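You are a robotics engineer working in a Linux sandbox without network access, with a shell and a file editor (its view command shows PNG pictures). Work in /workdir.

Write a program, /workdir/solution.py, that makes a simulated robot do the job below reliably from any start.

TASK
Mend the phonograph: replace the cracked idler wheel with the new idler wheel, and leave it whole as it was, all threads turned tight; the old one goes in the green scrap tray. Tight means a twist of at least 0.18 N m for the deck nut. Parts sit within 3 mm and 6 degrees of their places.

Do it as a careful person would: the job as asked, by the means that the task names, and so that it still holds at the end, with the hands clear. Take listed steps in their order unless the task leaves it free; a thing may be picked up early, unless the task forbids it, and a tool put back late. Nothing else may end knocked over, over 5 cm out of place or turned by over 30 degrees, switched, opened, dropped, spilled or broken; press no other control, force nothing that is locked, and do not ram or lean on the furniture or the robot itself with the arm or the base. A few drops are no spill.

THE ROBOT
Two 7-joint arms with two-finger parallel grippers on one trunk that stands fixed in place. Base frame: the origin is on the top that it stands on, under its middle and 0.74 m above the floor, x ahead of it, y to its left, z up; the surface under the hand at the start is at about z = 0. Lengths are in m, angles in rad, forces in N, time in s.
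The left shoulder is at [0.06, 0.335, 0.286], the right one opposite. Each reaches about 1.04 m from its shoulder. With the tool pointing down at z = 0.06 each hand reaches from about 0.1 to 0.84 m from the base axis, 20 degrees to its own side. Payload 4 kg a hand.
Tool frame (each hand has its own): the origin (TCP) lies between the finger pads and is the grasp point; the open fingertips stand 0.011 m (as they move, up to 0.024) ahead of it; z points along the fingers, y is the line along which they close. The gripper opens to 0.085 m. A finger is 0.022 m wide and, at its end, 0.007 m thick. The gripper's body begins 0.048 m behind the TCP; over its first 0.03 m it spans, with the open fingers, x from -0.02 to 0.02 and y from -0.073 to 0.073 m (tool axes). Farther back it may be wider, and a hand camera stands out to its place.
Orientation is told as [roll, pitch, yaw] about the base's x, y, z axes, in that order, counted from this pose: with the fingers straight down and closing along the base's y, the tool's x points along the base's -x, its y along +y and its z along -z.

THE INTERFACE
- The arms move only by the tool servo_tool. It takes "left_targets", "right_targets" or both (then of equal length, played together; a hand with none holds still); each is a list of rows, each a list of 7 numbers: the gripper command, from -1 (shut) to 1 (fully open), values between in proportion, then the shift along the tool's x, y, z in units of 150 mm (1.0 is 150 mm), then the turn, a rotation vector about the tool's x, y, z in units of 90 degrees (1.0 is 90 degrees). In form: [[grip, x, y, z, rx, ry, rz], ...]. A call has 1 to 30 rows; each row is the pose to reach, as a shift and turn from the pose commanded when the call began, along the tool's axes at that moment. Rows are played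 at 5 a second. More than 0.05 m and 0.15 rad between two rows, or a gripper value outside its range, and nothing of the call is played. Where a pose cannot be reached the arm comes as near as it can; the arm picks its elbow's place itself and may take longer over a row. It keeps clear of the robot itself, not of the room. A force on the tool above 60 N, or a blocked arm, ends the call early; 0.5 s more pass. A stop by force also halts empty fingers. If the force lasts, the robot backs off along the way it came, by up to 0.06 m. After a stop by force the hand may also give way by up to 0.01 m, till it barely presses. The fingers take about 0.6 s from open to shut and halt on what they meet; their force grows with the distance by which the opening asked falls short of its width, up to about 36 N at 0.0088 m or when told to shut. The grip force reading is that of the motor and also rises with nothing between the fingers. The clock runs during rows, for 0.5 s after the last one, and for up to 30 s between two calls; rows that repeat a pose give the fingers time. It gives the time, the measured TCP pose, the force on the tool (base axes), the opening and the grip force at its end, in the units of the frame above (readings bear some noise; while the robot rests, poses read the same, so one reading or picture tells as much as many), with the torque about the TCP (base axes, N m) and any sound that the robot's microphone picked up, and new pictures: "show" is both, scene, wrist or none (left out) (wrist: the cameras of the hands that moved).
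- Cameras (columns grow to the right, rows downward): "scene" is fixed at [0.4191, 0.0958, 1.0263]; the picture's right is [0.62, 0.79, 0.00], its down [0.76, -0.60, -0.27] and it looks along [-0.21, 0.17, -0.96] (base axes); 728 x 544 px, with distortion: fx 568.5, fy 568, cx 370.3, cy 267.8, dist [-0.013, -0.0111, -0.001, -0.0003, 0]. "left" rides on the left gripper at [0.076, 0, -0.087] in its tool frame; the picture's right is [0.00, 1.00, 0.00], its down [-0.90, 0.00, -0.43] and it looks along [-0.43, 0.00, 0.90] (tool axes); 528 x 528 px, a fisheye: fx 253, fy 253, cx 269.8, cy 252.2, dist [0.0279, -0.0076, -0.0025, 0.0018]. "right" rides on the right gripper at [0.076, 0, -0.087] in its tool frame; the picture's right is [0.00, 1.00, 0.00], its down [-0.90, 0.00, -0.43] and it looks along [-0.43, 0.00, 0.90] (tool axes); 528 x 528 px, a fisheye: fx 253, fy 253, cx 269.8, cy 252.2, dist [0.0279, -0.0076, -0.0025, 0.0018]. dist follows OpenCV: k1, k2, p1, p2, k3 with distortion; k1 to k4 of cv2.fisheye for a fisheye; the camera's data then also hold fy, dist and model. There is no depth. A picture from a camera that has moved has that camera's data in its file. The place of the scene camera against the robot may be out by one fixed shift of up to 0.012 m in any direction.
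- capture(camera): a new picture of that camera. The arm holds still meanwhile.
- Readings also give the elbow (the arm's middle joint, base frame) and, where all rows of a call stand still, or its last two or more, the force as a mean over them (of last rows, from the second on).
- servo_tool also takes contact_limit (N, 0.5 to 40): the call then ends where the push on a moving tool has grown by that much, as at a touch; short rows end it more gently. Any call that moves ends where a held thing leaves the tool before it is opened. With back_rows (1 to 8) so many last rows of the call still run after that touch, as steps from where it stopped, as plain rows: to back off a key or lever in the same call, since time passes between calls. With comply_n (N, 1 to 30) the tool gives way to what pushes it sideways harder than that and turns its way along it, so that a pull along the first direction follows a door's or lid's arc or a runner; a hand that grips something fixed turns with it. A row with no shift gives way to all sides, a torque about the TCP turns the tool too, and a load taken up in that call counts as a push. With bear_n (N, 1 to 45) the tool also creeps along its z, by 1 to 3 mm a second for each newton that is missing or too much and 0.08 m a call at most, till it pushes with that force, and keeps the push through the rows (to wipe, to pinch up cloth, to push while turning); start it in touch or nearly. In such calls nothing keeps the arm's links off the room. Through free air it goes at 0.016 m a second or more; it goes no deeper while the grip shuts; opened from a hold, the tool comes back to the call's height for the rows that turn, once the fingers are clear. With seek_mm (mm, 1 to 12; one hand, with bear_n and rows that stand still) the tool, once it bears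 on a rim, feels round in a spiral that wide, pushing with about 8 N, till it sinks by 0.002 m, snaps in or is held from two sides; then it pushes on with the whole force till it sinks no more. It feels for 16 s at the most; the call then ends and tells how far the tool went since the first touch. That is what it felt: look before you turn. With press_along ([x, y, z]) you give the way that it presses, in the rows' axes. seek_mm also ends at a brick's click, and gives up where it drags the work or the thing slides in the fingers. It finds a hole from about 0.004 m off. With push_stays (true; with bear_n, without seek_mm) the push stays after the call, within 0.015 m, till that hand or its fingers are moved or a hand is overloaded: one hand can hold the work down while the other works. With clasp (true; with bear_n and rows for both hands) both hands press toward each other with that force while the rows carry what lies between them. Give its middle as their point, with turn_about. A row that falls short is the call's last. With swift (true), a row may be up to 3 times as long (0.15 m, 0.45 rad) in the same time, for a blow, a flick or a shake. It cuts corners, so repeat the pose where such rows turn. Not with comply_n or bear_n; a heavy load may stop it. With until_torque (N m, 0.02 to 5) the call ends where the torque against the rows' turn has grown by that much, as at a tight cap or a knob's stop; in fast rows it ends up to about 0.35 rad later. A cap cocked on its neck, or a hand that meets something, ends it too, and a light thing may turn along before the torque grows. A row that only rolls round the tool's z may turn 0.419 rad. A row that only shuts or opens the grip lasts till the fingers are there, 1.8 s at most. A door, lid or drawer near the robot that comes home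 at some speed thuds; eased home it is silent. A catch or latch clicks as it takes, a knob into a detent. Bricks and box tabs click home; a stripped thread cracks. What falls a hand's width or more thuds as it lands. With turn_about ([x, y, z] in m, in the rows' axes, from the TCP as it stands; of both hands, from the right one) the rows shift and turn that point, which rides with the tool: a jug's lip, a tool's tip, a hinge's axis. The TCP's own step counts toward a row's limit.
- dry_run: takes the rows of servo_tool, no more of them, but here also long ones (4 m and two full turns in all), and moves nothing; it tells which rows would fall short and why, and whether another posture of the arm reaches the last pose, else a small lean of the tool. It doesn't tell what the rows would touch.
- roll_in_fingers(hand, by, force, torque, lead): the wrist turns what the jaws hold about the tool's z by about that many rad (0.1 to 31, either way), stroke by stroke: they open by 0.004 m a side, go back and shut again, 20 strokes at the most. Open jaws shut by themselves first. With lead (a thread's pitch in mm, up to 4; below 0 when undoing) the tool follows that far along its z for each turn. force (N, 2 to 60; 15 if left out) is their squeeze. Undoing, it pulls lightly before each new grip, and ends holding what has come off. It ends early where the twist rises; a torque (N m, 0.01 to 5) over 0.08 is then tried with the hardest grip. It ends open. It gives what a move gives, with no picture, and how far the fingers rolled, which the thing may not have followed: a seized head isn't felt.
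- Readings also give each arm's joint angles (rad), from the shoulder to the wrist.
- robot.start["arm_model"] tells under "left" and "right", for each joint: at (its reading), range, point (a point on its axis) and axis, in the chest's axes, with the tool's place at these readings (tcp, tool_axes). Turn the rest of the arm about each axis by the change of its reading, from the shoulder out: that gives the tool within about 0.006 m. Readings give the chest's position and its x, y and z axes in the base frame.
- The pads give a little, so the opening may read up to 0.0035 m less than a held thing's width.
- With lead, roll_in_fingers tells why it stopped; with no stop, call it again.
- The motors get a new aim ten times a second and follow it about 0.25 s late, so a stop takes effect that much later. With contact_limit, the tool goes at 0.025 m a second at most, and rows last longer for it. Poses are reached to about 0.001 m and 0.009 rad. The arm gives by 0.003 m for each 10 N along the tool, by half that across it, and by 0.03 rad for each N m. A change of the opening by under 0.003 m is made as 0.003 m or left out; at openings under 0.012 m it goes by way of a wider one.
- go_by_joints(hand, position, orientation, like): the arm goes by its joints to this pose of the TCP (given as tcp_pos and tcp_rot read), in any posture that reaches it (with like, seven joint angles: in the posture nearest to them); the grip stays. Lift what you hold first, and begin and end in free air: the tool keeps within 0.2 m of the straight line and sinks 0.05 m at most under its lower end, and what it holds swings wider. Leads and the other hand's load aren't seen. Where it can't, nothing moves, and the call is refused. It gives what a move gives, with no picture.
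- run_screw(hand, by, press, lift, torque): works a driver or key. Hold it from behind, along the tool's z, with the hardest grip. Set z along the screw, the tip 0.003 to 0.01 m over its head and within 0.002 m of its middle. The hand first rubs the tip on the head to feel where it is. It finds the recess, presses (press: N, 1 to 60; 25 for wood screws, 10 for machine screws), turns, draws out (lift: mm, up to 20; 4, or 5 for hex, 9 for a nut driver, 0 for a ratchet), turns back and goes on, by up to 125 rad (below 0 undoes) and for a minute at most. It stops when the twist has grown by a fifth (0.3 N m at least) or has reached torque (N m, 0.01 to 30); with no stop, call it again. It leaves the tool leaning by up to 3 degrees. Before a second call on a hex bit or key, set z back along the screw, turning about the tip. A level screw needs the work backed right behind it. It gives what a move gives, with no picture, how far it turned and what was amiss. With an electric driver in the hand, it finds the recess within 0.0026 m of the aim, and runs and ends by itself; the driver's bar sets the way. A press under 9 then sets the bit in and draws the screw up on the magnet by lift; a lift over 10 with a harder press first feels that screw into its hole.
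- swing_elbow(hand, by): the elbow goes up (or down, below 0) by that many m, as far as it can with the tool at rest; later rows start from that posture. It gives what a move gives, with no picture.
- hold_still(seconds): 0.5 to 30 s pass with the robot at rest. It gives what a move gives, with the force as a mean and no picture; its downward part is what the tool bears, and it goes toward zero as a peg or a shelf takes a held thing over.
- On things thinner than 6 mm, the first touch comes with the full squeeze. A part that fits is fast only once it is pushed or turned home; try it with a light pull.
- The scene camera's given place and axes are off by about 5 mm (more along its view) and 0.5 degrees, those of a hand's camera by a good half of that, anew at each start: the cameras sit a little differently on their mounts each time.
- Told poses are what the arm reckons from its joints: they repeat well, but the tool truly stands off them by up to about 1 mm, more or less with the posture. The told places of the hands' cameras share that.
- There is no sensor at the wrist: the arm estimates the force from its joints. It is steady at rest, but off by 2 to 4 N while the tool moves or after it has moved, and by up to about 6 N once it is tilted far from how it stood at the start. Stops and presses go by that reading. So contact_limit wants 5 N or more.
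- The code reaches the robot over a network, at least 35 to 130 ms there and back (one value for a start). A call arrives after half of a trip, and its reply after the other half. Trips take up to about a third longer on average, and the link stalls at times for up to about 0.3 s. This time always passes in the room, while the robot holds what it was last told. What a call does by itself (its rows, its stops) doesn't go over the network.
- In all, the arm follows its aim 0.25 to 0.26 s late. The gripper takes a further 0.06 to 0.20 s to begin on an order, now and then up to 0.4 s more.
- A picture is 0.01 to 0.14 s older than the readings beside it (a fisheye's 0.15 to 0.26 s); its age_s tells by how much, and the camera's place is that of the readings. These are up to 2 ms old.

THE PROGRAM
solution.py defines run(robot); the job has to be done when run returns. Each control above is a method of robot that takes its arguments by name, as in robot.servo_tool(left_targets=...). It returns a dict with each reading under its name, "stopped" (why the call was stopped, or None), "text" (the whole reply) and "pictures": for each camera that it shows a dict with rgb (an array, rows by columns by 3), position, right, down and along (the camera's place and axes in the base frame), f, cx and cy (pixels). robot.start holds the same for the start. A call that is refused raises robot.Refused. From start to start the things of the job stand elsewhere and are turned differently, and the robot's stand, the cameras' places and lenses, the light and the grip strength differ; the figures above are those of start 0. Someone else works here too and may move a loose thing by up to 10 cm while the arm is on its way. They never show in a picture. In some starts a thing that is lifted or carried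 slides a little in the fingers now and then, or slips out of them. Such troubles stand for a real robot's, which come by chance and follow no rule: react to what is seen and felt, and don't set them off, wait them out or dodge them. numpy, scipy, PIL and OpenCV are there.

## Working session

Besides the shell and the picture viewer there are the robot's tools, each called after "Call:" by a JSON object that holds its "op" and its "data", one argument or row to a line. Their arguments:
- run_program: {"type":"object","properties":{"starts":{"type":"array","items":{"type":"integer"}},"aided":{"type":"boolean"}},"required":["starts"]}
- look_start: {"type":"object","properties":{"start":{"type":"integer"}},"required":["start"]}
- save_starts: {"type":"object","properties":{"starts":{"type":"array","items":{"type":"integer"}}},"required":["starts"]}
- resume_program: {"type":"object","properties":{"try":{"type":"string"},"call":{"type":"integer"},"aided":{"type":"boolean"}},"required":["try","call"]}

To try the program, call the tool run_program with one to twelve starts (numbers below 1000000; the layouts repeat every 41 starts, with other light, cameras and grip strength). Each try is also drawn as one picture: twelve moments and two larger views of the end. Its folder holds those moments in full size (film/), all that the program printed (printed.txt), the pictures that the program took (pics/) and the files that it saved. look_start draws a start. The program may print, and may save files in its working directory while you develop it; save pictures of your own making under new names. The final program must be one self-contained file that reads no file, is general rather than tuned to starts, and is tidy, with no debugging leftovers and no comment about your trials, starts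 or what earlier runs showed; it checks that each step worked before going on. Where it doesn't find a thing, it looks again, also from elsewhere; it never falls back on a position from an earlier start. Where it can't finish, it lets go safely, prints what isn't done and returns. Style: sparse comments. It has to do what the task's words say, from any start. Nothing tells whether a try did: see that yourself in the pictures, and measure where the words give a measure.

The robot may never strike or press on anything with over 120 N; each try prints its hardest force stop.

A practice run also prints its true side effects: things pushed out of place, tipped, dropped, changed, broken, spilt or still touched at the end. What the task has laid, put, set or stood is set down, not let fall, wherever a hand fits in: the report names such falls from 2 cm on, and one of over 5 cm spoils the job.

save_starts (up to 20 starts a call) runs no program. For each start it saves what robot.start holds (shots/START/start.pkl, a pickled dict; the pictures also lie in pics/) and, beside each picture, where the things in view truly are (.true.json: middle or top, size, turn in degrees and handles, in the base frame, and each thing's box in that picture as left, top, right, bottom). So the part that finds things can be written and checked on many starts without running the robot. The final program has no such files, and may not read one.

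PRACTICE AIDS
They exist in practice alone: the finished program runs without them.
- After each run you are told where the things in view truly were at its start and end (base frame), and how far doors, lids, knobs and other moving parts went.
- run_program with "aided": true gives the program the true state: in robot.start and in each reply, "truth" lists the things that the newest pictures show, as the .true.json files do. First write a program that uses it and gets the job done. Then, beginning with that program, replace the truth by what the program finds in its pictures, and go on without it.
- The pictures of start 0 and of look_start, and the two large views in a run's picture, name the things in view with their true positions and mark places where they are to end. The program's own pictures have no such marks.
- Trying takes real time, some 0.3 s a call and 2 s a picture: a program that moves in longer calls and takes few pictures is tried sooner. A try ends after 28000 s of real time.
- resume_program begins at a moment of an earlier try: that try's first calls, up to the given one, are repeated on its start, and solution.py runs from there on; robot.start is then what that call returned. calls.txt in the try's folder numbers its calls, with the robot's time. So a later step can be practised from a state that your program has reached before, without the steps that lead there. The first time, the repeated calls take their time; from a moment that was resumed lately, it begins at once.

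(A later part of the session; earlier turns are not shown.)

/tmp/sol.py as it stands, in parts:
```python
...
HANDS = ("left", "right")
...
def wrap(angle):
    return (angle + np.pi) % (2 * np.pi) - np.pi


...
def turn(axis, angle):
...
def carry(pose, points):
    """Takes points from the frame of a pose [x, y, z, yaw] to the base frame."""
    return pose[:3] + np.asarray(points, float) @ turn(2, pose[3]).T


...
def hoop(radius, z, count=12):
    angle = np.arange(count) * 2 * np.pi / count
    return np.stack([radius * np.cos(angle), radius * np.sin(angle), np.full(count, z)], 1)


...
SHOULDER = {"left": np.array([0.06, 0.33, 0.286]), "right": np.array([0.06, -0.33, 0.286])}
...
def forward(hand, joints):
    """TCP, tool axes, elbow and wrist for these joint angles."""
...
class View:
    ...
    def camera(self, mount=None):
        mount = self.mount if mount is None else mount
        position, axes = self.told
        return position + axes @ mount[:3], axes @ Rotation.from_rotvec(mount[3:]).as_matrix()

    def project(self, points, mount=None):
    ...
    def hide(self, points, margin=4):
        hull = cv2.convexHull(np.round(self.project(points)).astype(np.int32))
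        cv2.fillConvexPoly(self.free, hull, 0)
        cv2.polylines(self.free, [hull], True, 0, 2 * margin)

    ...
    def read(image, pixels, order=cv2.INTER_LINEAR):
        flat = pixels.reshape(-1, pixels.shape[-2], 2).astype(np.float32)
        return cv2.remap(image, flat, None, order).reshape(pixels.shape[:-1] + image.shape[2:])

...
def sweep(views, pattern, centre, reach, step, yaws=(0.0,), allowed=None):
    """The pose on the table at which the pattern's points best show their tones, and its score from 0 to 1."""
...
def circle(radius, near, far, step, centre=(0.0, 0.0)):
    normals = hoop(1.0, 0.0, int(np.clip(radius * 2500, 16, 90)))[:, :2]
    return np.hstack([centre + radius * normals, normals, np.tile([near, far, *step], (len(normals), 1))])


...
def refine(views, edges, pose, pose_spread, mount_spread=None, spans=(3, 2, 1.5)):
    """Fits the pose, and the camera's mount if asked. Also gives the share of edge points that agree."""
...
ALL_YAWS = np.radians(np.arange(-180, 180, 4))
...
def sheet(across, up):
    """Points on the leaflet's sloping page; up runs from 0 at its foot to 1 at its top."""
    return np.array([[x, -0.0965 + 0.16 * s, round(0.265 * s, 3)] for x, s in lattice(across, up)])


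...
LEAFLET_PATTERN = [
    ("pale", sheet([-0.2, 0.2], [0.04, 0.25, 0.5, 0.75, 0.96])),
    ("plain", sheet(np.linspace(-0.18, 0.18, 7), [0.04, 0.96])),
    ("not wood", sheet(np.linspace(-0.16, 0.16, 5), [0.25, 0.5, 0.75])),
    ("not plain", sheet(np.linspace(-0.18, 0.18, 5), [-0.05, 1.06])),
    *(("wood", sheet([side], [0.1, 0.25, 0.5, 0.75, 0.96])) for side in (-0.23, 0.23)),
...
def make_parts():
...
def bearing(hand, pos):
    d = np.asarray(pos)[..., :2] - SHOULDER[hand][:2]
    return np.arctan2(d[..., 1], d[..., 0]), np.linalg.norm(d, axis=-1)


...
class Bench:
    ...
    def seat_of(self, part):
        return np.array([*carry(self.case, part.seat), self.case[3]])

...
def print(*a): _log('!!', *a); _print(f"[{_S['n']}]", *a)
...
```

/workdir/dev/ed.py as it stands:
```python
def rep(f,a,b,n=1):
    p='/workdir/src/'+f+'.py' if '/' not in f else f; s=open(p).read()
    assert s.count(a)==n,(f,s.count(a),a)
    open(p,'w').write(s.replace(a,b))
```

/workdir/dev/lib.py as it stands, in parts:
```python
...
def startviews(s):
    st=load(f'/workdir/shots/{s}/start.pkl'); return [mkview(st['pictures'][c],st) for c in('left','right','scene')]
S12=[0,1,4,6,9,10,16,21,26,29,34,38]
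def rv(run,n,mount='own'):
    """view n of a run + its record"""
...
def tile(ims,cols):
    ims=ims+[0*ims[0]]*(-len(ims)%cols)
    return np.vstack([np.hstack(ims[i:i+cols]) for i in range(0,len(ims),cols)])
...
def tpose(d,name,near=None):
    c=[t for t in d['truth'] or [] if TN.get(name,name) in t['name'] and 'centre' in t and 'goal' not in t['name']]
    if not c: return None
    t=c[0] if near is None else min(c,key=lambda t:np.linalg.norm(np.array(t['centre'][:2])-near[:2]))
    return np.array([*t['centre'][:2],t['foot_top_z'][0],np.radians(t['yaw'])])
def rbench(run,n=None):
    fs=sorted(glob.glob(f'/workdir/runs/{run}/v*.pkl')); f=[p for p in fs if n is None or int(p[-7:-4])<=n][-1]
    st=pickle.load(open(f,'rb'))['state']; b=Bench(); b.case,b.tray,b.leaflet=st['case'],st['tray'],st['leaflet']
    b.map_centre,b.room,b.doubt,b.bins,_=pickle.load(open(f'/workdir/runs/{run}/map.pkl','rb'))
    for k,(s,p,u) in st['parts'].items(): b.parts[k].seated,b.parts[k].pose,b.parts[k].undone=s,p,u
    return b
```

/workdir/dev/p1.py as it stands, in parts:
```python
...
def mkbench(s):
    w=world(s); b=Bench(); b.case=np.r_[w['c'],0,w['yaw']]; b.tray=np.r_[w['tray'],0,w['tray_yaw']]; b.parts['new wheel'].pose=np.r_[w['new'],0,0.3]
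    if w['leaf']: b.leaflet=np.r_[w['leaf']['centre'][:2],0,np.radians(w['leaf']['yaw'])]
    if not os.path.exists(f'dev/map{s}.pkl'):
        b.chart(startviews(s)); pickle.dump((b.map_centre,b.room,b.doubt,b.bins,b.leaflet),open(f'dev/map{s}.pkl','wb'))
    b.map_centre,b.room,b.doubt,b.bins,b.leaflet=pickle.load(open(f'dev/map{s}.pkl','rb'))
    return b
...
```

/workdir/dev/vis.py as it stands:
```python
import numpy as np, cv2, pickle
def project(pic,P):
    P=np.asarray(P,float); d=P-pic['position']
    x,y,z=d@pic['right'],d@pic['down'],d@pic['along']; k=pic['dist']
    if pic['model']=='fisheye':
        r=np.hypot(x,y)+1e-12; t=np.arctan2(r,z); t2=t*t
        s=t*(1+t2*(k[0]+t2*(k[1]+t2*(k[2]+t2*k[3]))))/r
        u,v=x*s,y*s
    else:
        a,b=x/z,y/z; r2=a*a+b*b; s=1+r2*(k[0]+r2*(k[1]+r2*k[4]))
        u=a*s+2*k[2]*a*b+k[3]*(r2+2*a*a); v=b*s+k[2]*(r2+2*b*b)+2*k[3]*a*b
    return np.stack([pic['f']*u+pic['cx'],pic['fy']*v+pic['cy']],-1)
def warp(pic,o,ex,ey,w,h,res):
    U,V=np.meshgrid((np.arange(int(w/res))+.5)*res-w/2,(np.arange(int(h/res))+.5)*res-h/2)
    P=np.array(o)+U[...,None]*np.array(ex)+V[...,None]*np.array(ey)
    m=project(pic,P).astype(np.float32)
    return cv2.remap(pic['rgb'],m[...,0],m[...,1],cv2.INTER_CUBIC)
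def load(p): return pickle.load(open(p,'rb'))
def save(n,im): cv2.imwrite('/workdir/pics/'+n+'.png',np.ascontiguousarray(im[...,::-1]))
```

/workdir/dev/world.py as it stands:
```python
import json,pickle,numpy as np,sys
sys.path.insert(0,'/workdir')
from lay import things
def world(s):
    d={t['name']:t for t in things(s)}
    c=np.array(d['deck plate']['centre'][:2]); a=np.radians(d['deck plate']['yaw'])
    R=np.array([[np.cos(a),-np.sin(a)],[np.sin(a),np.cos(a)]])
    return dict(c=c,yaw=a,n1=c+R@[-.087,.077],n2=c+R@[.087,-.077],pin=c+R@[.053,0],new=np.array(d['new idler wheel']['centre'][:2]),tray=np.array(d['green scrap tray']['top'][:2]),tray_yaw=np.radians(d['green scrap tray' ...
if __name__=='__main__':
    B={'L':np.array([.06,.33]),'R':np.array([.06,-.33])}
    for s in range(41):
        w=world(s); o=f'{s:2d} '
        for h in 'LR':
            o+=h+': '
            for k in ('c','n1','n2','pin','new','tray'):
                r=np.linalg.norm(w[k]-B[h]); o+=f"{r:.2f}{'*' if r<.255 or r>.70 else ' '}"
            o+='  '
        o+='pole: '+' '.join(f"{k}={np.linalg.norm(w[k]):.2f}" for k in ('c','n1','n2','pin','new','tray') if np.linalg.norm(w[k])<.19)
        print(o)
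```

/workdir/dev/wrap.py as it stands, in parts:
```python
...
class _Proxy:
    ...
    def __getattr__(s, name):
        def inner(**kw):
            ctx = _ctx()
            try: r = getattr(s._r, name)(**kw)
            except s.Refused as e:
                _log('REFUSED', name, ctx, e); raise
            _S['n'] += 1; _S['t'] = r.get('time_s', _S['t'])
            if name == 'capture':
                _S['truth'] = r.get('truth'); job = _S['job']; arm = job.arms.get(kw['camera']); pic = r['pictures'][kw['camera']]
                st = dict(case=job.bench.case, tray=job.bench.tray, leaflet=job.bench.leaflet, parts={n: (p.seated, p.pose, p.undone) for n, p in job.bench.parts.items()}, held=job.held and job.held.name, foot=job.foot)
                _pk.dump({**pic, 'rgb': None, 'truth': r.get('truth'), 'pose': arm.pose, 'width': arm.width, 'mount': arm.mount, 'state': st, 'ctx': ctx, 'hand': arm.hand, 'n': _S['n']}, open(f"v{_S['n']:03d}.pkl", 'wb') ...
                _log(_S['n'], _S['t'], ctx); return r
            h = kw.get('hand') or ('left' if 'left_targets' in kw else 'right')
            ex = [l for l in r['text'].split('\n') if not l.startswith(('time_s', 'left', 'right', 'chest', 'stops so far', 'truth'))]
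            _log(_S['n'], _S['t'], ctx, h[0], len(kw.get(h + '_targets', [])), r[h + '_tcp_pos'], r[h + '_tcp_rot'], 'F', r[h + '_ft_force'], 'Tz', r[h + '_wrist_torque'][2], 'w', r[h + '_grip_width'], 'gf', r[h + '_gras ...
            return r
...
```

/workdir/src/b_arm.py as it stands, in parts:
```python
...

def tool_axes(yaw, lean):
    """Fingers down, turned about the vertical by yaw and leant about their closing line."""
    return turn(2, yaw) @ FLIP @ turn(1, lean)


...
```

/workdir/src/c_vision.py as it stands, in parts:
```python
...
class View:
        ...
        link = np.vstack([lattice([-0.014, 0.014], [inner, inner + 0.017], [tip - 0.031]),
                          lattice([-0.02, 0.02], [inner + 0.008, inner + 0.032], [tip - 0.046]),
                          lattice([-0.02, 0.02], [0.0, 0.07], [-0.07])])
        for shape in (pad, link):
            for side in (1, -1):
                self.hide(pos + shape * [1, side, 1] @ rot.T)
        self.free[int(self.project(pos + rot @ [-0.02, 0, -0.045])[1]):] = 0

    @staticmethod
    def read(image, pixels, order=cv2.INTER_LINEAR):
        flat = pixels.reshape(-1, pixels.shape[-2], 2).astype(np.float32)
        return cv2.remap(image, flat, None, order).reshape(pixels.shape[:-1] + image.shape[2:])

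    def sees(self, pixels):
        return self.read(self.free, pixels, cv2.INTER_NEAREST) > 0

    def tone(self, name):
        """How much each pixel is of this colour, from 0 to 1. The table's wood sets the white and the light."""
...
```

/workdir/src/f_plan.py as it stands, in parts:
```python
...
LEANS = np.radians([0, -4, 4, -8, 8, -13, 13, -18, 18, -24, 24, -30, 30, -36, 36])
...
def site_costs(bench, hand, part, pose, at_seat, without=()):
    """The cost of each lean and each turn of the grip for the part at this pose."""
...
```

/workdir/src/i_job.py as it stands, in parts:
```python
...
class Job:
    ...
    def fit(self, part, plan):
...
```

View /workdir/pics/q1.png

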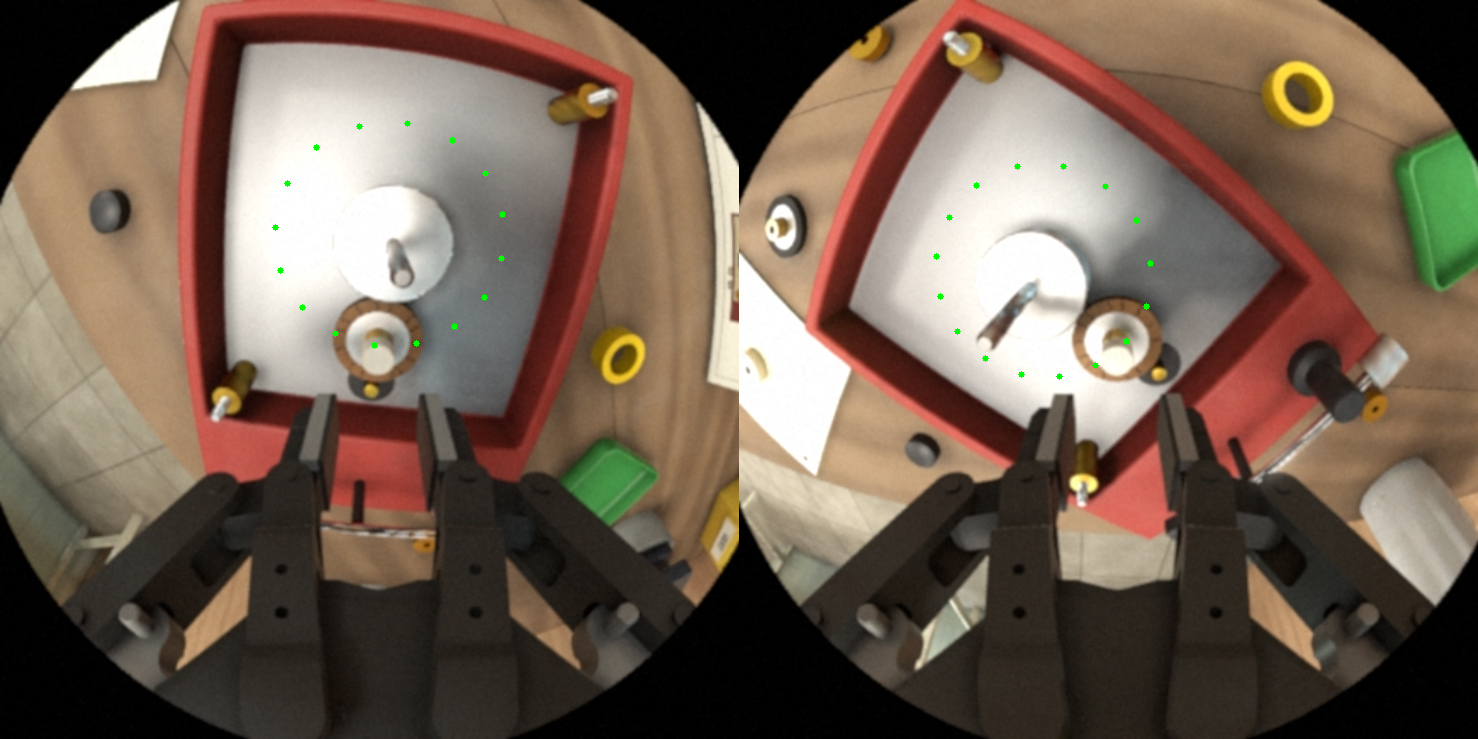

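```bash
cd /workdir; cat > dev/q2.py <<'E'
exec(open('dev/lib.py').read())
import re,collections
def fit_held(part, view, pose):
    fits = [refine([view], part.edges, pose - [0, 0, drop, 0], [0.0003, 0.0003, 0.002, 0.02 * part.is_plate]) for drop in (0.0, 0.003, 0.006)]
    pose, _, support = max(fits, key=lambda fit: fit[2])
    return pose, support
R=collections.defaultdict(list)
for f in sorted(glob.glob('runs/0[12][08]_*/log.txt')):
    run=f.split('/')[1]
    for l in open(f):
        if 'fit/look' in l:
            n=int(l.split()[0]); v=rv(run,n); d=v.d; st=d['state']; part=make_parts()[st['held']]
            foot=d['pose'][0]+d['pose'][1]@st['foot']; t=tpose(d,part.name,foot)
            if t is None: t=np.r_[np.nan,np.nan,np.nan,st['case'][3]]
            yaw=t[3]+0.01
            pose,sup=fit_held(part,v,np.r_[foot,yaw])
            dz=(foot[2]-pose[2])*1e3; tz=(foot[2]-t[2])*1e3
            R[part.name].append((dz,tz,sup))
            if abs(dz)>1.8 or not abs(tz)<2.2 or sup<0.45: print(run,n,part.name,'drop %.1f true %.1f'%(dz,tz),'xy',((pose-np.r_[foot,0])[:2]*1e3).round(1),'true',((t[:2]-foot[:2])*1e3).round(1),'sup %.2f'%sup)
for k,a in R.items():
    a=np.array(a); a=a[abs(a[:,1])<2.5]; print(k,len(a),'drop mean/sd',a[:,0].mean().round(2),a[:,0].std().round(2),'true',a[:,1].mean().round(2),a[:,1].std().round(2),'sup',a[:,2].min().round(2),np.median(a[:,2]).round(2))
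E
python dev/q2.py
```

```text
018_start10 483 spindle cap drop 2.6 true 1.6 xy [-1.2 -0.7] true [-0.7 -1. ] sup 0.96
020_start16 196 new wheel drop 6.1 true 5.5 xy [0.2 0.5] true [-0.5  0.3] sup 0.96
020_start16 328 front nut drop -1.9 true -0.1 xy [-0.3  1.6] true [-0.3 -0.8] sup 1.00
020_start27 297 deck plate drop 4.1 true 4.7 xy [0.1 0.1] true [-0.1 -0. ] sup 1.00
020_start38 419 rear nut drop -2.2 true 0.2 xy [ 1.7 -1.1] true [-0.2 -0.5] sup 1.00
020_start5 281 front nut drop -1.9 true -1.2 xy [-0.1 -0.2] true [-1.5 -0.9] sup 0.94
020_start5 344 rear nut drop -1.9 true -0.9 xy [1.  0.5] true [-0.  -0.2] sup 0.97
020_start5 401 platter drop 5.2 true 5.5 xy [0.1 0.2] true [-0.4  0.2] sup 0.98
020_start7 262 deck plate drop 5.8 true 6.0 xy [ 0.2 -0.5] true [-0.1 -0.1] sup 0.99
020_start7 355 rear nut drop 3.4 true 3.9 xy [ 0.2 -0.3] true [-1.2  0.3] sup 0.94
020_start7 516 spindle cap drop 2.2 true 0.0 xy [-0.9  1.9] true [-0.9  2.1] sup 0.73
new wheel 18 drop mean/sd 0.14 0.32 true 0.32 0.43 sup 0.87 0.96
keeper cap 18 drop mean/sd 0.08 0.62 true 0.06 0.47 sup 0.69 0.86
deck plate 17 drop mean/sd 0.05 0.34 true 0.88 0.56 sup 0.85 0.96
front nut 17 drop mean/sd -0.2 0.98 true 0.23 0.48 sup 0.8 0.97
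rear nut 17 drop mean/sd -0.81 0.92 true 0.01 0.34 sup 0.94 1.0
platter 16 drop mean/sd 0.31 0.4 true 0.69 0.61 sup 0.95 0.99
adaptor ring 18 drop mean/sd 0.44 0.28 true 0.22 0.41 sup 0.92 1.0
spindle cap 17 drop mean/sd 0.83 0.74 true 0.2 0.47 sup 0.65 0.73
```

```bash
cd /workdir; cat > dev/q3.py <<'E'
exec(open('dev/p1.py').read().split("if __name__")[0])
for s in range(41):
    b=mkbench(s); w=b.parts['new wheel'].pose
    rs=[bearing(h,b.case)[1] for h in HANDS]; rw=[bearing(h,w)[1] for h in HANDS]
    cs=[site_costs(b,h,b.parts['new wheel'],w,False) for h in HANDS]
    cc=[site_costs(b,h,b.parts['spindle cap'],b.seat_of(b.parts['spindle cap']),True) for h in HANDS]
    ct=[site_costs(b,h,b.parts['old wheel'],b.tray+[0,0,.004,0],False) for h in HANDS]
    f=lambda c: '%.1f@%d/%d'%(c.min(),np.degrees(LEANS[np.argmin(c.min(1))]),np.isfinite(c).sum())
    print(s,'case r',np.round(rs,2),[f(c) for c in cc],'wheel',w[:2].round(2),np.round(rw,2),[f(c) for c in cs],'tray',[f(c) for c in ct])
E
python dev/q3.py | sed "s/'//g"
```

```text
0 case r [0.29 0.54] [0.0@0/203, 0.0@0/273] wheel [ 0.05 -0.09] [0.42 0.24] [0.0@0/57, 2.9@-4/2] tray [2.4@-13/46, 2.8@18/13]
1 case r [0.65 0.33] [0.0@0/232, 0.0@0/241] wheel [ 0.17 -0.37] [0.71 0.12] [3.3@-18/11, 4.4@-29/12] tray [0.0@0/165, 1.8@-8/16]
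2 case r [0.55 0.5 ] [0.0@0/278, 0.0@0/279] wheel [0.65 0.21] [0.6 0.8] [0.0@0/263, 2.9@24/36] tray [0.1@0/146, 0.0@0/205]
3 case r [0.39 0.61] [0.0@0/262, 0.0@0/261] wheel [0.59 0.03] [0.61 0.64] [0.0@0/251, 0.0@0/222] tray [0.3@0/97, 0.4@0/96]
4 case r [0.59 0.52] [0.0@0/267, 0.0@0/280] wheel [0.63 0.13] [0.61 0.73] [0.0@0/252, 1.5@8/81] tray [0.0@0/196, 0.0@0/262]
5 case r [0.47 0.52] [0.0@0/278, 0.0@0/279] wheel [0.63 0.03] [0.65 0.68] [0.0@0/223, 0.2@0/186] tray [0.0@0/129, 0.1@0/107]
6 case r [0.49 0.3 ] [0.0@0/276, 0.0@0/218] wheel [0.11 0.18] [0.16 0.51] [3.4@-24/23, 0.1@0/187] tray [1.6@13/44, 1.1@-4/82]
7 case r [0.48 0.31] [0.0@0/277, 0.0@0/223] wheel [ 0.06 -0.15] [0.48 0.18] [0.0@0/168, 3.0@-18/9] tray [0.0@0/232, 0.0@0/265]
8 case r [0.48 0.69] [0.0@0/277, 0.5@0/187] wheel [0.64 0.02] [0.65 0.67] [0.0@0/208, 0.1@0/192] tray [2.8@-18/33, 0.0@0/194]
9 case r [0.41 0.44] [0.0@0/267, 0.0@0/274] wheel [0.35 0.33] [0.29 0.72] [0.4@0/163, 1.2@8/99] tray [2.9@-18/12, 0.0@0/188]
10 case r [0.35 0.42] [0.0@0/243, 0.0@0/266] wheel [ 0.13 -0.25] [0.58 0.11] [3.2@-24/28, 4.7@-29/8] tray [0.0@0/254, 0.0@0/237]
11 case r [0.48 0.27] [0.0@0/272, 0.2@0/195] wheel [0.19 0.1 ] [0.26 0.45] [0.9@0/98, 0.0@0/205] tray [0.0@0/260, 0.0@0/265]
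12 case r [0.5  0.27] [0.0@0/268, 0.2@0/189] wheel [0.3  0.04] [0.38 0.44] [0.0@0/198, 0.0@0/231] tray [3.7@29/11, 0.9@0/129]
13 case r [0.52 0.56] [0.0@0/278, 0.0@0/275] wheel [ 0.7  -0.02] [0.74 0.71] [1.6@8/80, 1.0@8/106] tray [0.7@0/123, 0.0@0/213]
14 case r [0.43 0.61] [0.0@0/271, 0.0@0/260] wheel [0.68 0.04] [0.68 0.72] [0.4@0/186, 1.2@8/94] tray [0.0@0/214, 0.4@0/147]
15 case r [0.41 0.51] [0.0@0/267, 0.0@0/280] wheel [0.62 0.06] [0.62 0.68] [0.0@0/250, 0.3@0/194] tray [0.5@0/58, 0.2@0/71]
16 case r [0.64 0.29] [0.0@0/231, 0.0@0/215] wheel [ 0.32 -0.01] [0.43 0.42] [0.0@0/230, 0.0@0/224] tray [5.2@36/2, 0.1@0/172]
17 case r [0.47 0.61] [0.0@0/281, 0.0@0/264] wheel [ 0.53 -0.08] [0.62 0.53] [0.0@0/236, 0.0@0/251] tray [0.0@0/241, 0.0@0/170]
18 case r [0.5  0.56] [0.0@0/279, 0.0@0/275] wheel [0.67 0.06] [0.67 0.73] [0.0@0/197, 1.3@8/82] tray [0.9@0/111, 0.0@0/219]
19 case r [0.42 0.6 ] [0.0@0/270, 0.0@0/269] wheel [0.64 0.1 ] [0.62 0.72] [0.0@0/244, 1.2@8/94] tray [0.3@0/125, 0.0@0/170]
20 case r [0.47 0.58] [0.0@0/281, 0.0@0/270] wheel [ 0.46 -0.1 ] [0.59 0.46] [0.0@0/234, 0.0@0/212] tray [0.4@0/123, 0.0@0/171]
21 case r [0.67 0.22] [0.0@0/187, 1.7@-4/104] wheel [ 0.   -0.44] [0.77 0.12] [inf@0/0, 4.3@-29/11] tray [0.3@0/136, 3.6@-24/14]
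22 case r [0.54 0.29] [0.0@0/270, 0.0@0/210] wheel [0.27 0.04] [0.35 0.43] [0.0@0/187, 0.0@0/224] tray [2.9@24/21, 0.9@0/125]
23 case r [0.57 0.48] [0.0@0/274, 0.0@0/280] wheel [0.67 0.04] [0.68 0.71] [0.2@0/190, 1.0@8/112] tray [0.0@0/208, 0.0@0/262]
24 case r [0.59 0.49] [0.0@0/269, 0.0@0/281] wheel [0.61 0.12] [0.59 0.71] [0.0@0/259, 1.0@8/118] tray [0.0@0/220, 0.0@0/261]
25 case r [0.48 0.42] [0.0@0/281, 0.0@0/271] wheel [ 0.58 -0.02] [0.63 0.61] [0.0@0/238, 0.0@0/248] tray [2.3@-13/30, 0.0@0/215]
26 case r [0.38 0.32] [0.0@0/254, 0.0@0/231] wheel [ 0.01 -0.15] [0.49 0.18] [0.0@0/149, 3.1@-18/8] tray [0.0@0/256, 0.0@0/257]
27 case r [0.49 0.32] [0.0@0/279, 0.0@0/227] wheel [ 0.01 -0.21] [0.54 0.13] [1.6@-8/32, 4.4@-29/8] tray [2.7@18/25, 1.6@-8/68]
28 case r [0.48 0.56] [0.0@0/278, 0.0@0/273] wheel [0.71 0.2 ] [0.67 0.84] [0.0@0/211, 3.7@29/14] tray [0.0@0/144, 0.0@0/178]
29 case r [0.24 0.7 ] [0.7@0/164, 0.8@0/147] wheel [0.19 0.56] [0.27 0.9 ] [0.9@0/128, inf@0/0] tray [0.0@0/159, 0.0@0/204]
30 case r [0.44 0.63] [0.0@0/273, 0.0@0/247] wheel [0.65 0.18] [0.61 0.78] [0.0@0/243, 2.5@18/31] tray [0.2@0/108, 0.0@0/128]
31 case r [0.53 0.56] [0.0@0/277, 0.0@0/275] wheel [ 0.72 -0.1 ] [0.78 0.69] [2.5@18/43, 0.6@4/163] tray [0.7@0/91, 0.0@0/142]
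32 case r [0.51 0.5 ] [0.0@0/277, 0.0@0/279] wheel [0.68 0.17] [0.64 0.79] [0.0@0/238, 2.8@18/35] tray [0.2@0/113, 0.0@0/146]
33 case r [0.46 0.57] [0.0@0/279, 0.0@0/274] wheel [ 0.54 -0.14] [0.67 0.51] [0.1@0/203, 0.0@0/244] tray [0.1@0/136, 0.0@0/157]
34 case r [0.22 0.69] [1.6@-4/106, 0.4@0/165] wheel [0.02 0.5 ] [0.17 0.83] [3.0@-18/32, inf@0/0] tray [4.3@-29/11, 2.7@-18/37]
35 case r [0.38 0.55] [0.0@0/251, 0.0@0/270] wheel [0.63 0.18] [0.59 0.77] [0.0@0/262, 2.2@18/51] tray [3.1@-18/15, 0.0@0/179]
36 case r [0.44 0.63] [0.0@0/273, 0.0@0/253] wheel [ 0.4  -0.07] [0.53 0.43] [0.0@0/228, 0.0@0/201] tray [2.3@-13/31, 0.0@0/221]
37 case r [0.42 0.66] [0.0@0/267, 0.0@0/228] wheel [0.73 0.07] [0.72 0.78] [1.1@8/109, 2.5@18/43] tray [0.0@0/163, 0.0@0/181]
38 case r [0.46 0.25] [0.0@0/272, 0.4@0/177] wheel [-0.01 -0.16] [0.5  0.18] [0.0@0/131, 3.1@-18/9] tray [0.0@0/219, 0.0@0/242]
39 case r [0.42 0.66] [0.0@0/268, 0.0@0/228] wheel [ 0.56 -0.1 ] [0.66 0.55] [0.0@0/217, 0.0@0/232] tray [0.0@0/171, 0.0@0/196]
40 case r [0.45 0.58] [0.0@0/276, 0.0@0/273] wheel [ 0.49 -0.13] [0.63 0.47] [0.0@0/211, 0.0@0/209] tray [0.5@0/130, 0.0@0/208]
```

```bash
cd /workdir; cat > dev/q4.py <<'E'
exec(open('dev/p1.py').read().split("if __name__")[0])
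b=rbench('020_start21'); b0=mkbench(21); w=world(21)
print(b.leaflet,b0.leaflet,w['leaf']); print(b.parts['new wheel'].pose,b0.parts['new wheel'].pose); print(b.bins)
LEANS=np.radians([-24,-30,-36,-42,-48,-54])
p=b.parts['new wheel']
for name,leaf in (('found',b.leaflet),('map',b0.leaflet),('none',None)):
    b.leaflet=leaf
    for h in HANDS:
        c=site_costs(b,h,p,p.pose,False); print(name,h,np.isfinite(c).sum(1),c.min(1))
E
python dev/q4.py; cat runs/020_start21/printed.txt | cut -c1-200; ls shots/21/pics
```

```text
[-0.12 -0.24  0.    2.16] None None
[ 0.   -0.44  0.    0.  ] [ 0.   -0.44  0.    0.3 ]
[(array([-0.2 ,  0.19,  0.07]), array([[ 1., -0.,  0.],
       [ 0.,  1.,  0.],
       [ 0.,  0.,  1.]]), array([0.13, 0.06, 0.07]), 0.03)]
found left [0 0 0 0 0 0] [inf inf inf inf inf inf]
found right [0 0 0 0 0 0] [inf inf inf inf inf inf]
map left [0 0 0 0 0 0] [inf inf inf inf inf inf]
map right [0 5 6 7 8 9] [ inf 4.38 4.56 5.13 5.86 7.95]
none left [0 0 0 0 0 0] [inf inf inf inf inf inf]
none right [0 5 6 7 8 9] [ inf 4.38 4.56 5.13 5.86 7.95]
[62] Trying again: the spindle cap does not come off.
[248] Stopped: no hand can bring the new wheel to the seat. Not done: new wheel to the seat, keeper cap to the seat, deck plate to the seat, front nut to the seat, rear nut to the seat, platter to the
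end 581.8 s 249 calls, cpu 14
000_left.json
000_left.png
000_left.true.json
000_right.json
000_right.png
000_right.true.json
000_scene.json
000_scene.png
000_scene.true.json
```

View /workdir/shots/21/pics/000_scene.png

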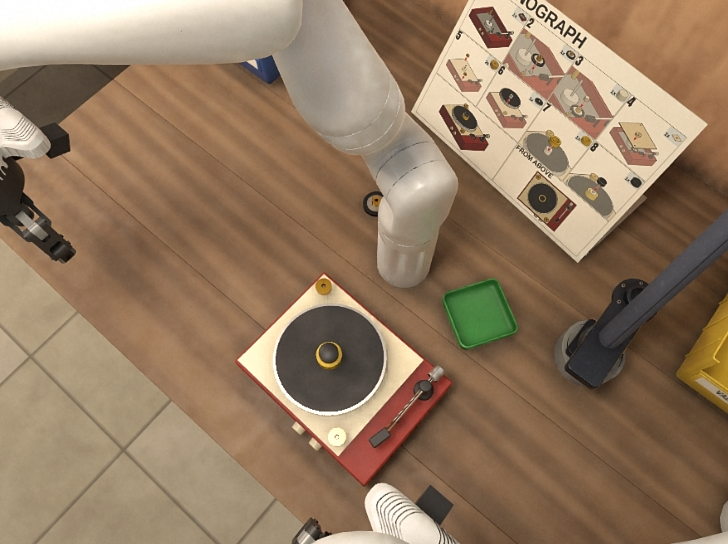

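```bash
cd /workdir; cat > dev/q5.py <<'E'
exec(open('dev/p1.py').read().split("if __name__")[0])
b=rbench('020_start21'); ims=[]
ns=sorted(int(f[-7:-4]) for f in glob.glob('runs/020_start21/v*.pkl'))[:12]
vs=[rv('020_start21',n) for n in ns]
for v in vs[:2]+vs[2::3]:
    im=np.ascontiguousarray(v.rgb.astype(np.uint8))
    for q in v.project(carry(b.leaflet,sheet(np.linspace(-.21,.21,8),np.linspace(0,1,5)))): cv2.circle(im,tuple(np.round(q).astype(int).tolist()),2,(0,255,0),-1)
    ims.append(im)
save('q5',tile(ims,3))
E
python dev/q5.py; grep "sweep pale" runs/020_*/log.txt | grep " 0.65 " | cut -c10-
```

```text
start1/log.txt:   sweep pale 2 0.65 0.008 [-0.11  0.36  0.    0.14] 0.66
start1/log.txt:   sweep pale 12 0.65 0.008 [-0.11  0.36  0.    0.14] 0.61
start12/log.txt:   sweep pale 2 0.65 0.008 [ 0.58 -0.23  0.   -1.61] 0.84
start12/log.txt:   sweep pale 12 0.65 0.008 [ 0.58 -0.23  0.   -1.61] 0.85
start16/log.txt:   sweep pale 2 0.65 0.008 [ 0.68 -0.4   0.   -1.61] 0.72
start16/log.txt:   sweep pale 12 0.65 0.008 [ 0.67 -0.4   0.   -1.61] 0.74
start19/log.txt:   sweep pale 2 0.65 0.008 [ 0.43 -0.19  0.    3.07] 0.88
start19/log.txt:   sweep pale 12 0.65 0.008 [ 0.41 -0.19  0.    3.07] 0.88
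start21/log.txt:   sweep pale 2 0.65 0.008 [-0.11 -0.24  0.    2.16] 0.66
start21/log.txt:   sweep pale 12 0.65 0.008 [-0.12 -0.24  0.    2.16] 0.67
start23/log.txt:   sweep pale 2 0.65 0.008 [ 0.4  -0.34  0.    3.07] 0.91
start23/log.txt:   sweep pale 12 0.65 0.008 [ 0.39 -0.34  0.    3.07] 0.91
start27/log.txt:   sweep pale 2 0.65 0.008 [ 0.53 -0.31  0.   -1.68] 0.86
start27/log.txt:   sweep pale 12 0.65 0.008 [ 0.54 -0.31  0.   -1.68] 0.86
start29/log.txt:   sweep pale 2 0.65 0.008 [ 0.56  0.15  0.   -1.75] 0.91
start29/log.txt:   sweep pale 12 0.65 0.008 [ 0.56  0.14  0.   -1.75] 0.91
start34/log.txt:   sweep pale 2 0.65 0.008 [ 0.54  0.28  0.   -1.61] 0.84
start34/log.txt:   sweep pale 12 0.65 0.008 [ 0.54  0.27  0.   -1.61] 0.84
start38/log.txt:   sweep pale 2 0.65 0.008 [ 0.39  0.33  0.   -0.21] 0.85
start38/log.txt:   sweep pale 12 0.65 0.008 [ 0.4   0.33  0.   -0.21] 0.88
start5/log.txt:   sweep pale 2 0.65 0.008 [ 0.36 -0.26  0.    2.93] 0.85
start5/log.txt:   sweep pale 12 0.65 0.008 [ 0.36 -0.26  0.    2.86] 0.87
start7/log.txt:   sweep pale 2 0.65 0.008 [ 0.41  0.21  0.   -0.07] 0.84
start7/log.txt:   sweep pale 12 0.65 0.008 [ 0.41  0.21  0.   -0.07] 0.83
```

View /workdir/pics/q5.png

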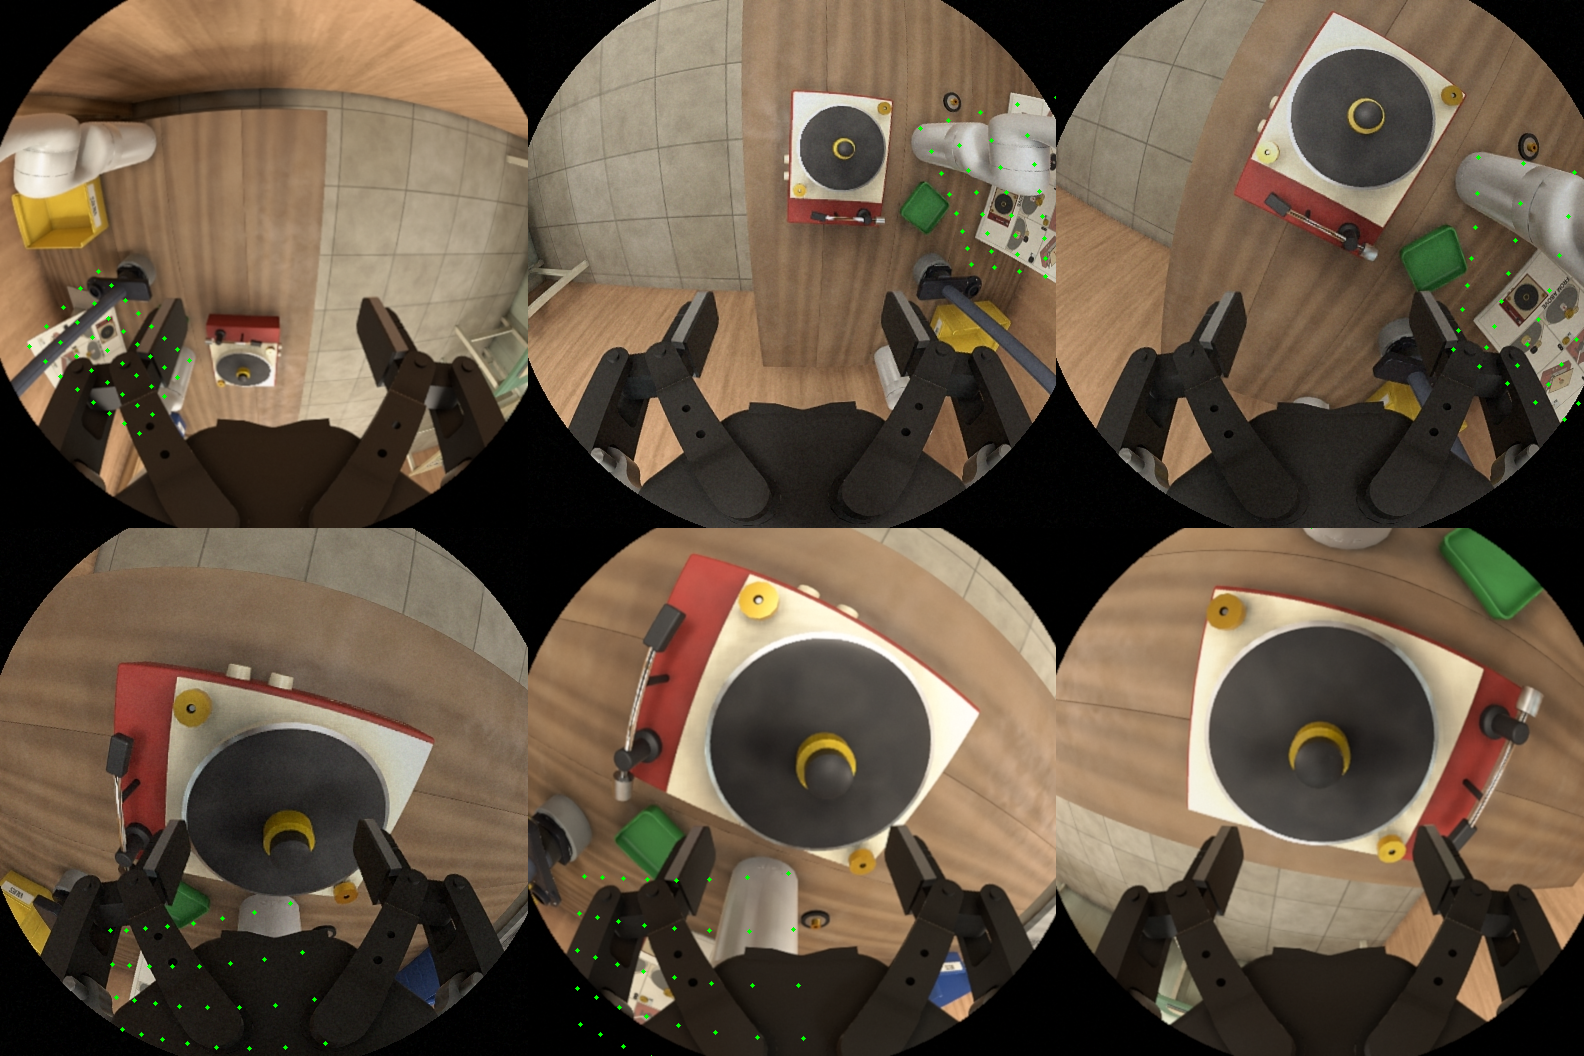

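```bash
cd /workdir; cat > dev/e13.py <<'E'
exec(open('/workdir/dev/ed.py').read())
rep('c_vision','''    @staticmethod
    def read(''','''    def hide_arm(self, hand, joints):
        position, axes = self.camera()
        ball = np.vstack([hoop(0.055, 0.0, 8), hoop(0.039, 0.039, 6), hoop(0.039, -0.039, 6)])
        for centre in arm_spine(hand, joints):
            ahead = (centre - position) @ axes
            if np.linalg.norm(ahead) > 0.17 and ahead[2] > (0.25 if self.fisheye else 0.7) * np.linalg.norm(ahead):
                self.hide(centre + ball, 1)

    @staticmethod
    def read(''')
rep('b_arm','''def tool_axes(''','''def arm_spine(hand, joints):
    """Points along the arm from its foot to the gripper's body."""
    pos, rot, elbow, wrist = forward(hand, joints)
    bends = [SHOULDER[hand] * [1, 1, 0.18], SHOULDER[hand], elbow, wrist, pos - 0.08 * rot[:, 2]]
    return np.vstack([np.linspace(a, b, 8) for a, b in zip(bends, bends[1:])])


def tool_axes(''')
E
python dev/e13.py; cat > dev/q6.py <<'E'
exec(open('dev/p1.py').read().split("if __name__")[0])
ims=[]
for s in map(int,sys.argv[1:]):
    b=mkbench(s); st=load(f'/workdir/shots/{s}/start.pkl'); vs=startviews(s)
    for v in vs:
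        for h in HANDS: v.hide_arm(h,st[h+'_joint angles'])
    def faces_case(places, yaw): return (b.case[:2] - places[..., :2]) @ [np.sin(yaw), -np.cos(yaw)] > 0.15
    out=[]
    for sub in (vs,vs[2:]):
        pose,sc=sweep(sub,LEAFLET_PATTERN,b.case,0.65,0.008,ALL_YAWS,faces_case); out.append((pose,sc))
    w=world(s)['leaf']; t=None if not w else np.r_[w['centre'][:2],0,np.radians(w['yaw'])]
    loc=(out[0][0]-b.case)[:3]@turn(2,b.case[3])
    print(s,*[f"{p if t is None else np.r_[(p-t)[:2],wrap(p-t)[3]]} {sc:.2f}" for p,sc in out],'NOTRUTH' if t is None else '','local',loc[:2],round(np.degrees(wrap(out[0][0][3]-b.case[3]))),flush=True)
    if t is None:
        v=vs[2]; im=np.ascontiguousarray((v.rgb*(1-0.5*(v.free==0))[...,None]).astype(np.uint8))
        for q in v.project(carry(out[0][0],sheet(np.linspace(-.21,.21,8),np.linspace(0,1,5)))): cv2.circle(im,tuple(np.round(q).astype(int).tolist()),3,(0,255,0),-1)
        cv2.putText(im,str(s),(5,35),0,1.2,(0,255,255),3); cv2.imwrite(f'/tmp/leaf{s}.png',cv2.resize(im,None,fx=.5,fy=.5,interpolation=cv2.INTER_AREA)[...,::-1])
E
rm -f /tmp/leaf*.png; (python dev/q6.py $(seq 0 20) > /tmp/a.txt &  python dev/q6.py $(seq 21 40) > /tmp/b.txt; wait); cat /tmp/a.txt /tmp/b.txt; python - <<'E'
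import glob,cv2,numpy as np
ims=[cv2.imread(f) for f in sorted(glob.glob('/tmp/leaf*.png'))]; ims=[cv2.resize(i,(364,272)) for i in ims]
ims+=[0*ims[0]]*(-len(ims)%4); cv2.imwrite('/workdir/pics/q6.png',np.vstack([np.hstack(ims[i:i+4]) for i in range(0,len(ims),4)]))
E
```

```text
0 [-0.19  0.32  0.    1.54] 0.74 [-0.19  0.32  0.    1.54] 0.74 NOTRUTH local [-0.04  0.5 ] 22
1 [-0.03 -0.54  0.    2.16] 0.75 [-0.03 -0.54  0.    2.16] 0.75 NOTRUTH local [0.21 0.46] -27
2 [ 0.   -0.   -0.03] 0.86 [-0.01 -0.01 -0.03] 0.78  local [-0.21  0.21] 41
3 [ 0.   -0.01  0.  ] 0.95 [ 0.   -0.01  0.  ] 0.86  local [-0.03  0.43] -26
4 [ 0.   -0.    0.03] 0.89 [-0.   -0.01 -0.03] 0.89  local [-0.06  0.23] 10
5 [ 0.   -0.   -0.03] 0.83 [ 0.   -0.02  0.03] 0.82  local [-0.07  0.3 ] 9
6 [ 0.    0.   -0.02] 0.90 [ 0.    0.   -0.02] 0.84  local [0.11 0.31] 20
7 [0.01 0.01 0.05] 0.77 [ 0.02  0.   -0.02] 0.72  local [0.3 0.2] -32
8 [ 0.    0.01 -0.12] 0.83 [0.01 0.   0.02] 0.78  local [0.2  0.35] -7
9 [ 0.01  0.   -0.03] 0.85 [0.01 0.   0.03] 0.82  local [-0.12  0.25] -11
10 [0.01 0.   0.  ] 0.82 [ 0.01 -0.    0.  ] 0.71  local [-0.06  0.34] 31
11 [ 0.   -0.06  0.24] 0.71 [ 0.02 -0.03  0.03] 0.75  local [0.28 0.27] -3
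12 [-0.    0.    0.02] 0.91 [0.   0.   0.02] 0.80  local [0.05 0.34] 5
13 [ 0.   -0.01 -0.02] 0.89 [ 0.   -0.01 -0.02] 0.72  local [-0.06  0.42] 17
14 [-0.01  0.    0.03] 0.85 [-0.    0.01 -0.03] 0.76  local [-0.18  0.44] 15
15 [0.   0.01 0.03] 0.82 [ 0.    0.01 -0.03] 0.84  local [-0.01  0.3 ] -18
16 [-0.01 -0.    0.02] 0.75 [-0.01 -0.01  0.02] 0.78  local [0.28 0.23] -27
17 [ 0.02 -0.01 -0.07] 0.84 [ 0.02  0.   -0.07] 0.67  local [-0.    0.48] -9
18 [-0.01 -0.   -0.02] 0.76 [-0.01  0.   -0.02] 0.72  local [0.14 0.34] -32
19 [0.01 0.   0.02] 0.78 [-0.01  0.01  0.02] 0.69  local [-0.18  0.29] 29
20 [-0.01 -0.    0.02] 0.87 [-0.   -0.01  0.02] 0.76  local [0.1  0.37] -13
21 [-0.26 -0.29  0.    1.4 ] 0.85 [-0.26 -0.29  0.    1.4 ] 0.85 NOTRUTH local [-0.01  0.54] -8
22 [-0.01  0.    0.  ] 0.89 [-0.01  0.    0.  ] 0.88  local [0.23 0.26] -5
23 [ 0.01 -0.   -0.02] 0.79 [ 0.02  0.01 -0.02] 0.79  local [0.1  0.27] -12
24 [0. 0. 0.] 0.84 [ 0.    0.   -0.07] 0.73  local [0.01 0.24] 11
25 [ 0.   -0.    0.03] 0.85 [-0.01 -0.   -0.03] 0.83  local [-0.03  0.28] -2
26 [-0.   -0.    0.02] 0.83 [ 0.   -0.    0.02] 0.84  local [0.14 0.24] 8
27 [-0.    0.    0.03] 0.91 [0.01 0.01 0.03] 0.93  local [0.17 0.27] 4
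28 [ 0.   -0.   -0.02] 0.85 [ 0.    0.   -0.02] 0.81  local [-0.04  0.32] 14
29 [ 0.   -0.   -0.02] 0.81 [ 0.01  0.   -0.09] 0.59  local [0.16 0.28] -4
30 [0. 0. 0.] 0.82 [0.01 0.01 0.  ] 0.75  local [0.12 0.42] -23
31 [-0.    0.01  0.  ] 0.97 [-0.    0.01  0.  ] 0.92  local [-0.13  0.34] 11
32 [-0.01  0.   -0.05] 0.84 [-0.01  0.01  0.02] 0.82  local [-0.24  0.18] 40
33 [-0.01  0.01  0.02] 0.76 [-0.02  0.01  0.02] 0.65  local [0.25 0.32] -37
34 [0.   0.   0.03] 0.92 [0.   0.   0.03] 0.73  local [-0.03  0.27] 15
35 [0.   0.   0.03] 0.74 [-0.01 -0.01 -0.03] 0.73  local [0.   0.32] 7
36 [-0.01  0.01  0.  ] 0.87 [-0.01  0.01  0.  ] 0.82  local [-0.17  0.35] 26
37 [ 0.   -0.   -0.05] 0.84 [ 0.   -0.   -0.05] 0.84  local [0.04 0.49] 1
38 [ 0.4   0.33  0.   -0.21] 0.73 [ 0.4   0.33  0.   -0.21] 0.72 NOTRUTH local [0.28 0.4 ] -22
39 [0.   0.01 0.02] 0.85 [ 0.01  0.01 -0.05] 0.73  local [0.04 0.46] -6
40 [ 0.4  -0.39  0.   -3.07] 0.89 [ 0.4  -0.39  0.   -3.07] 0.81 NOTRUTH local [0.37 0.32] -40
```

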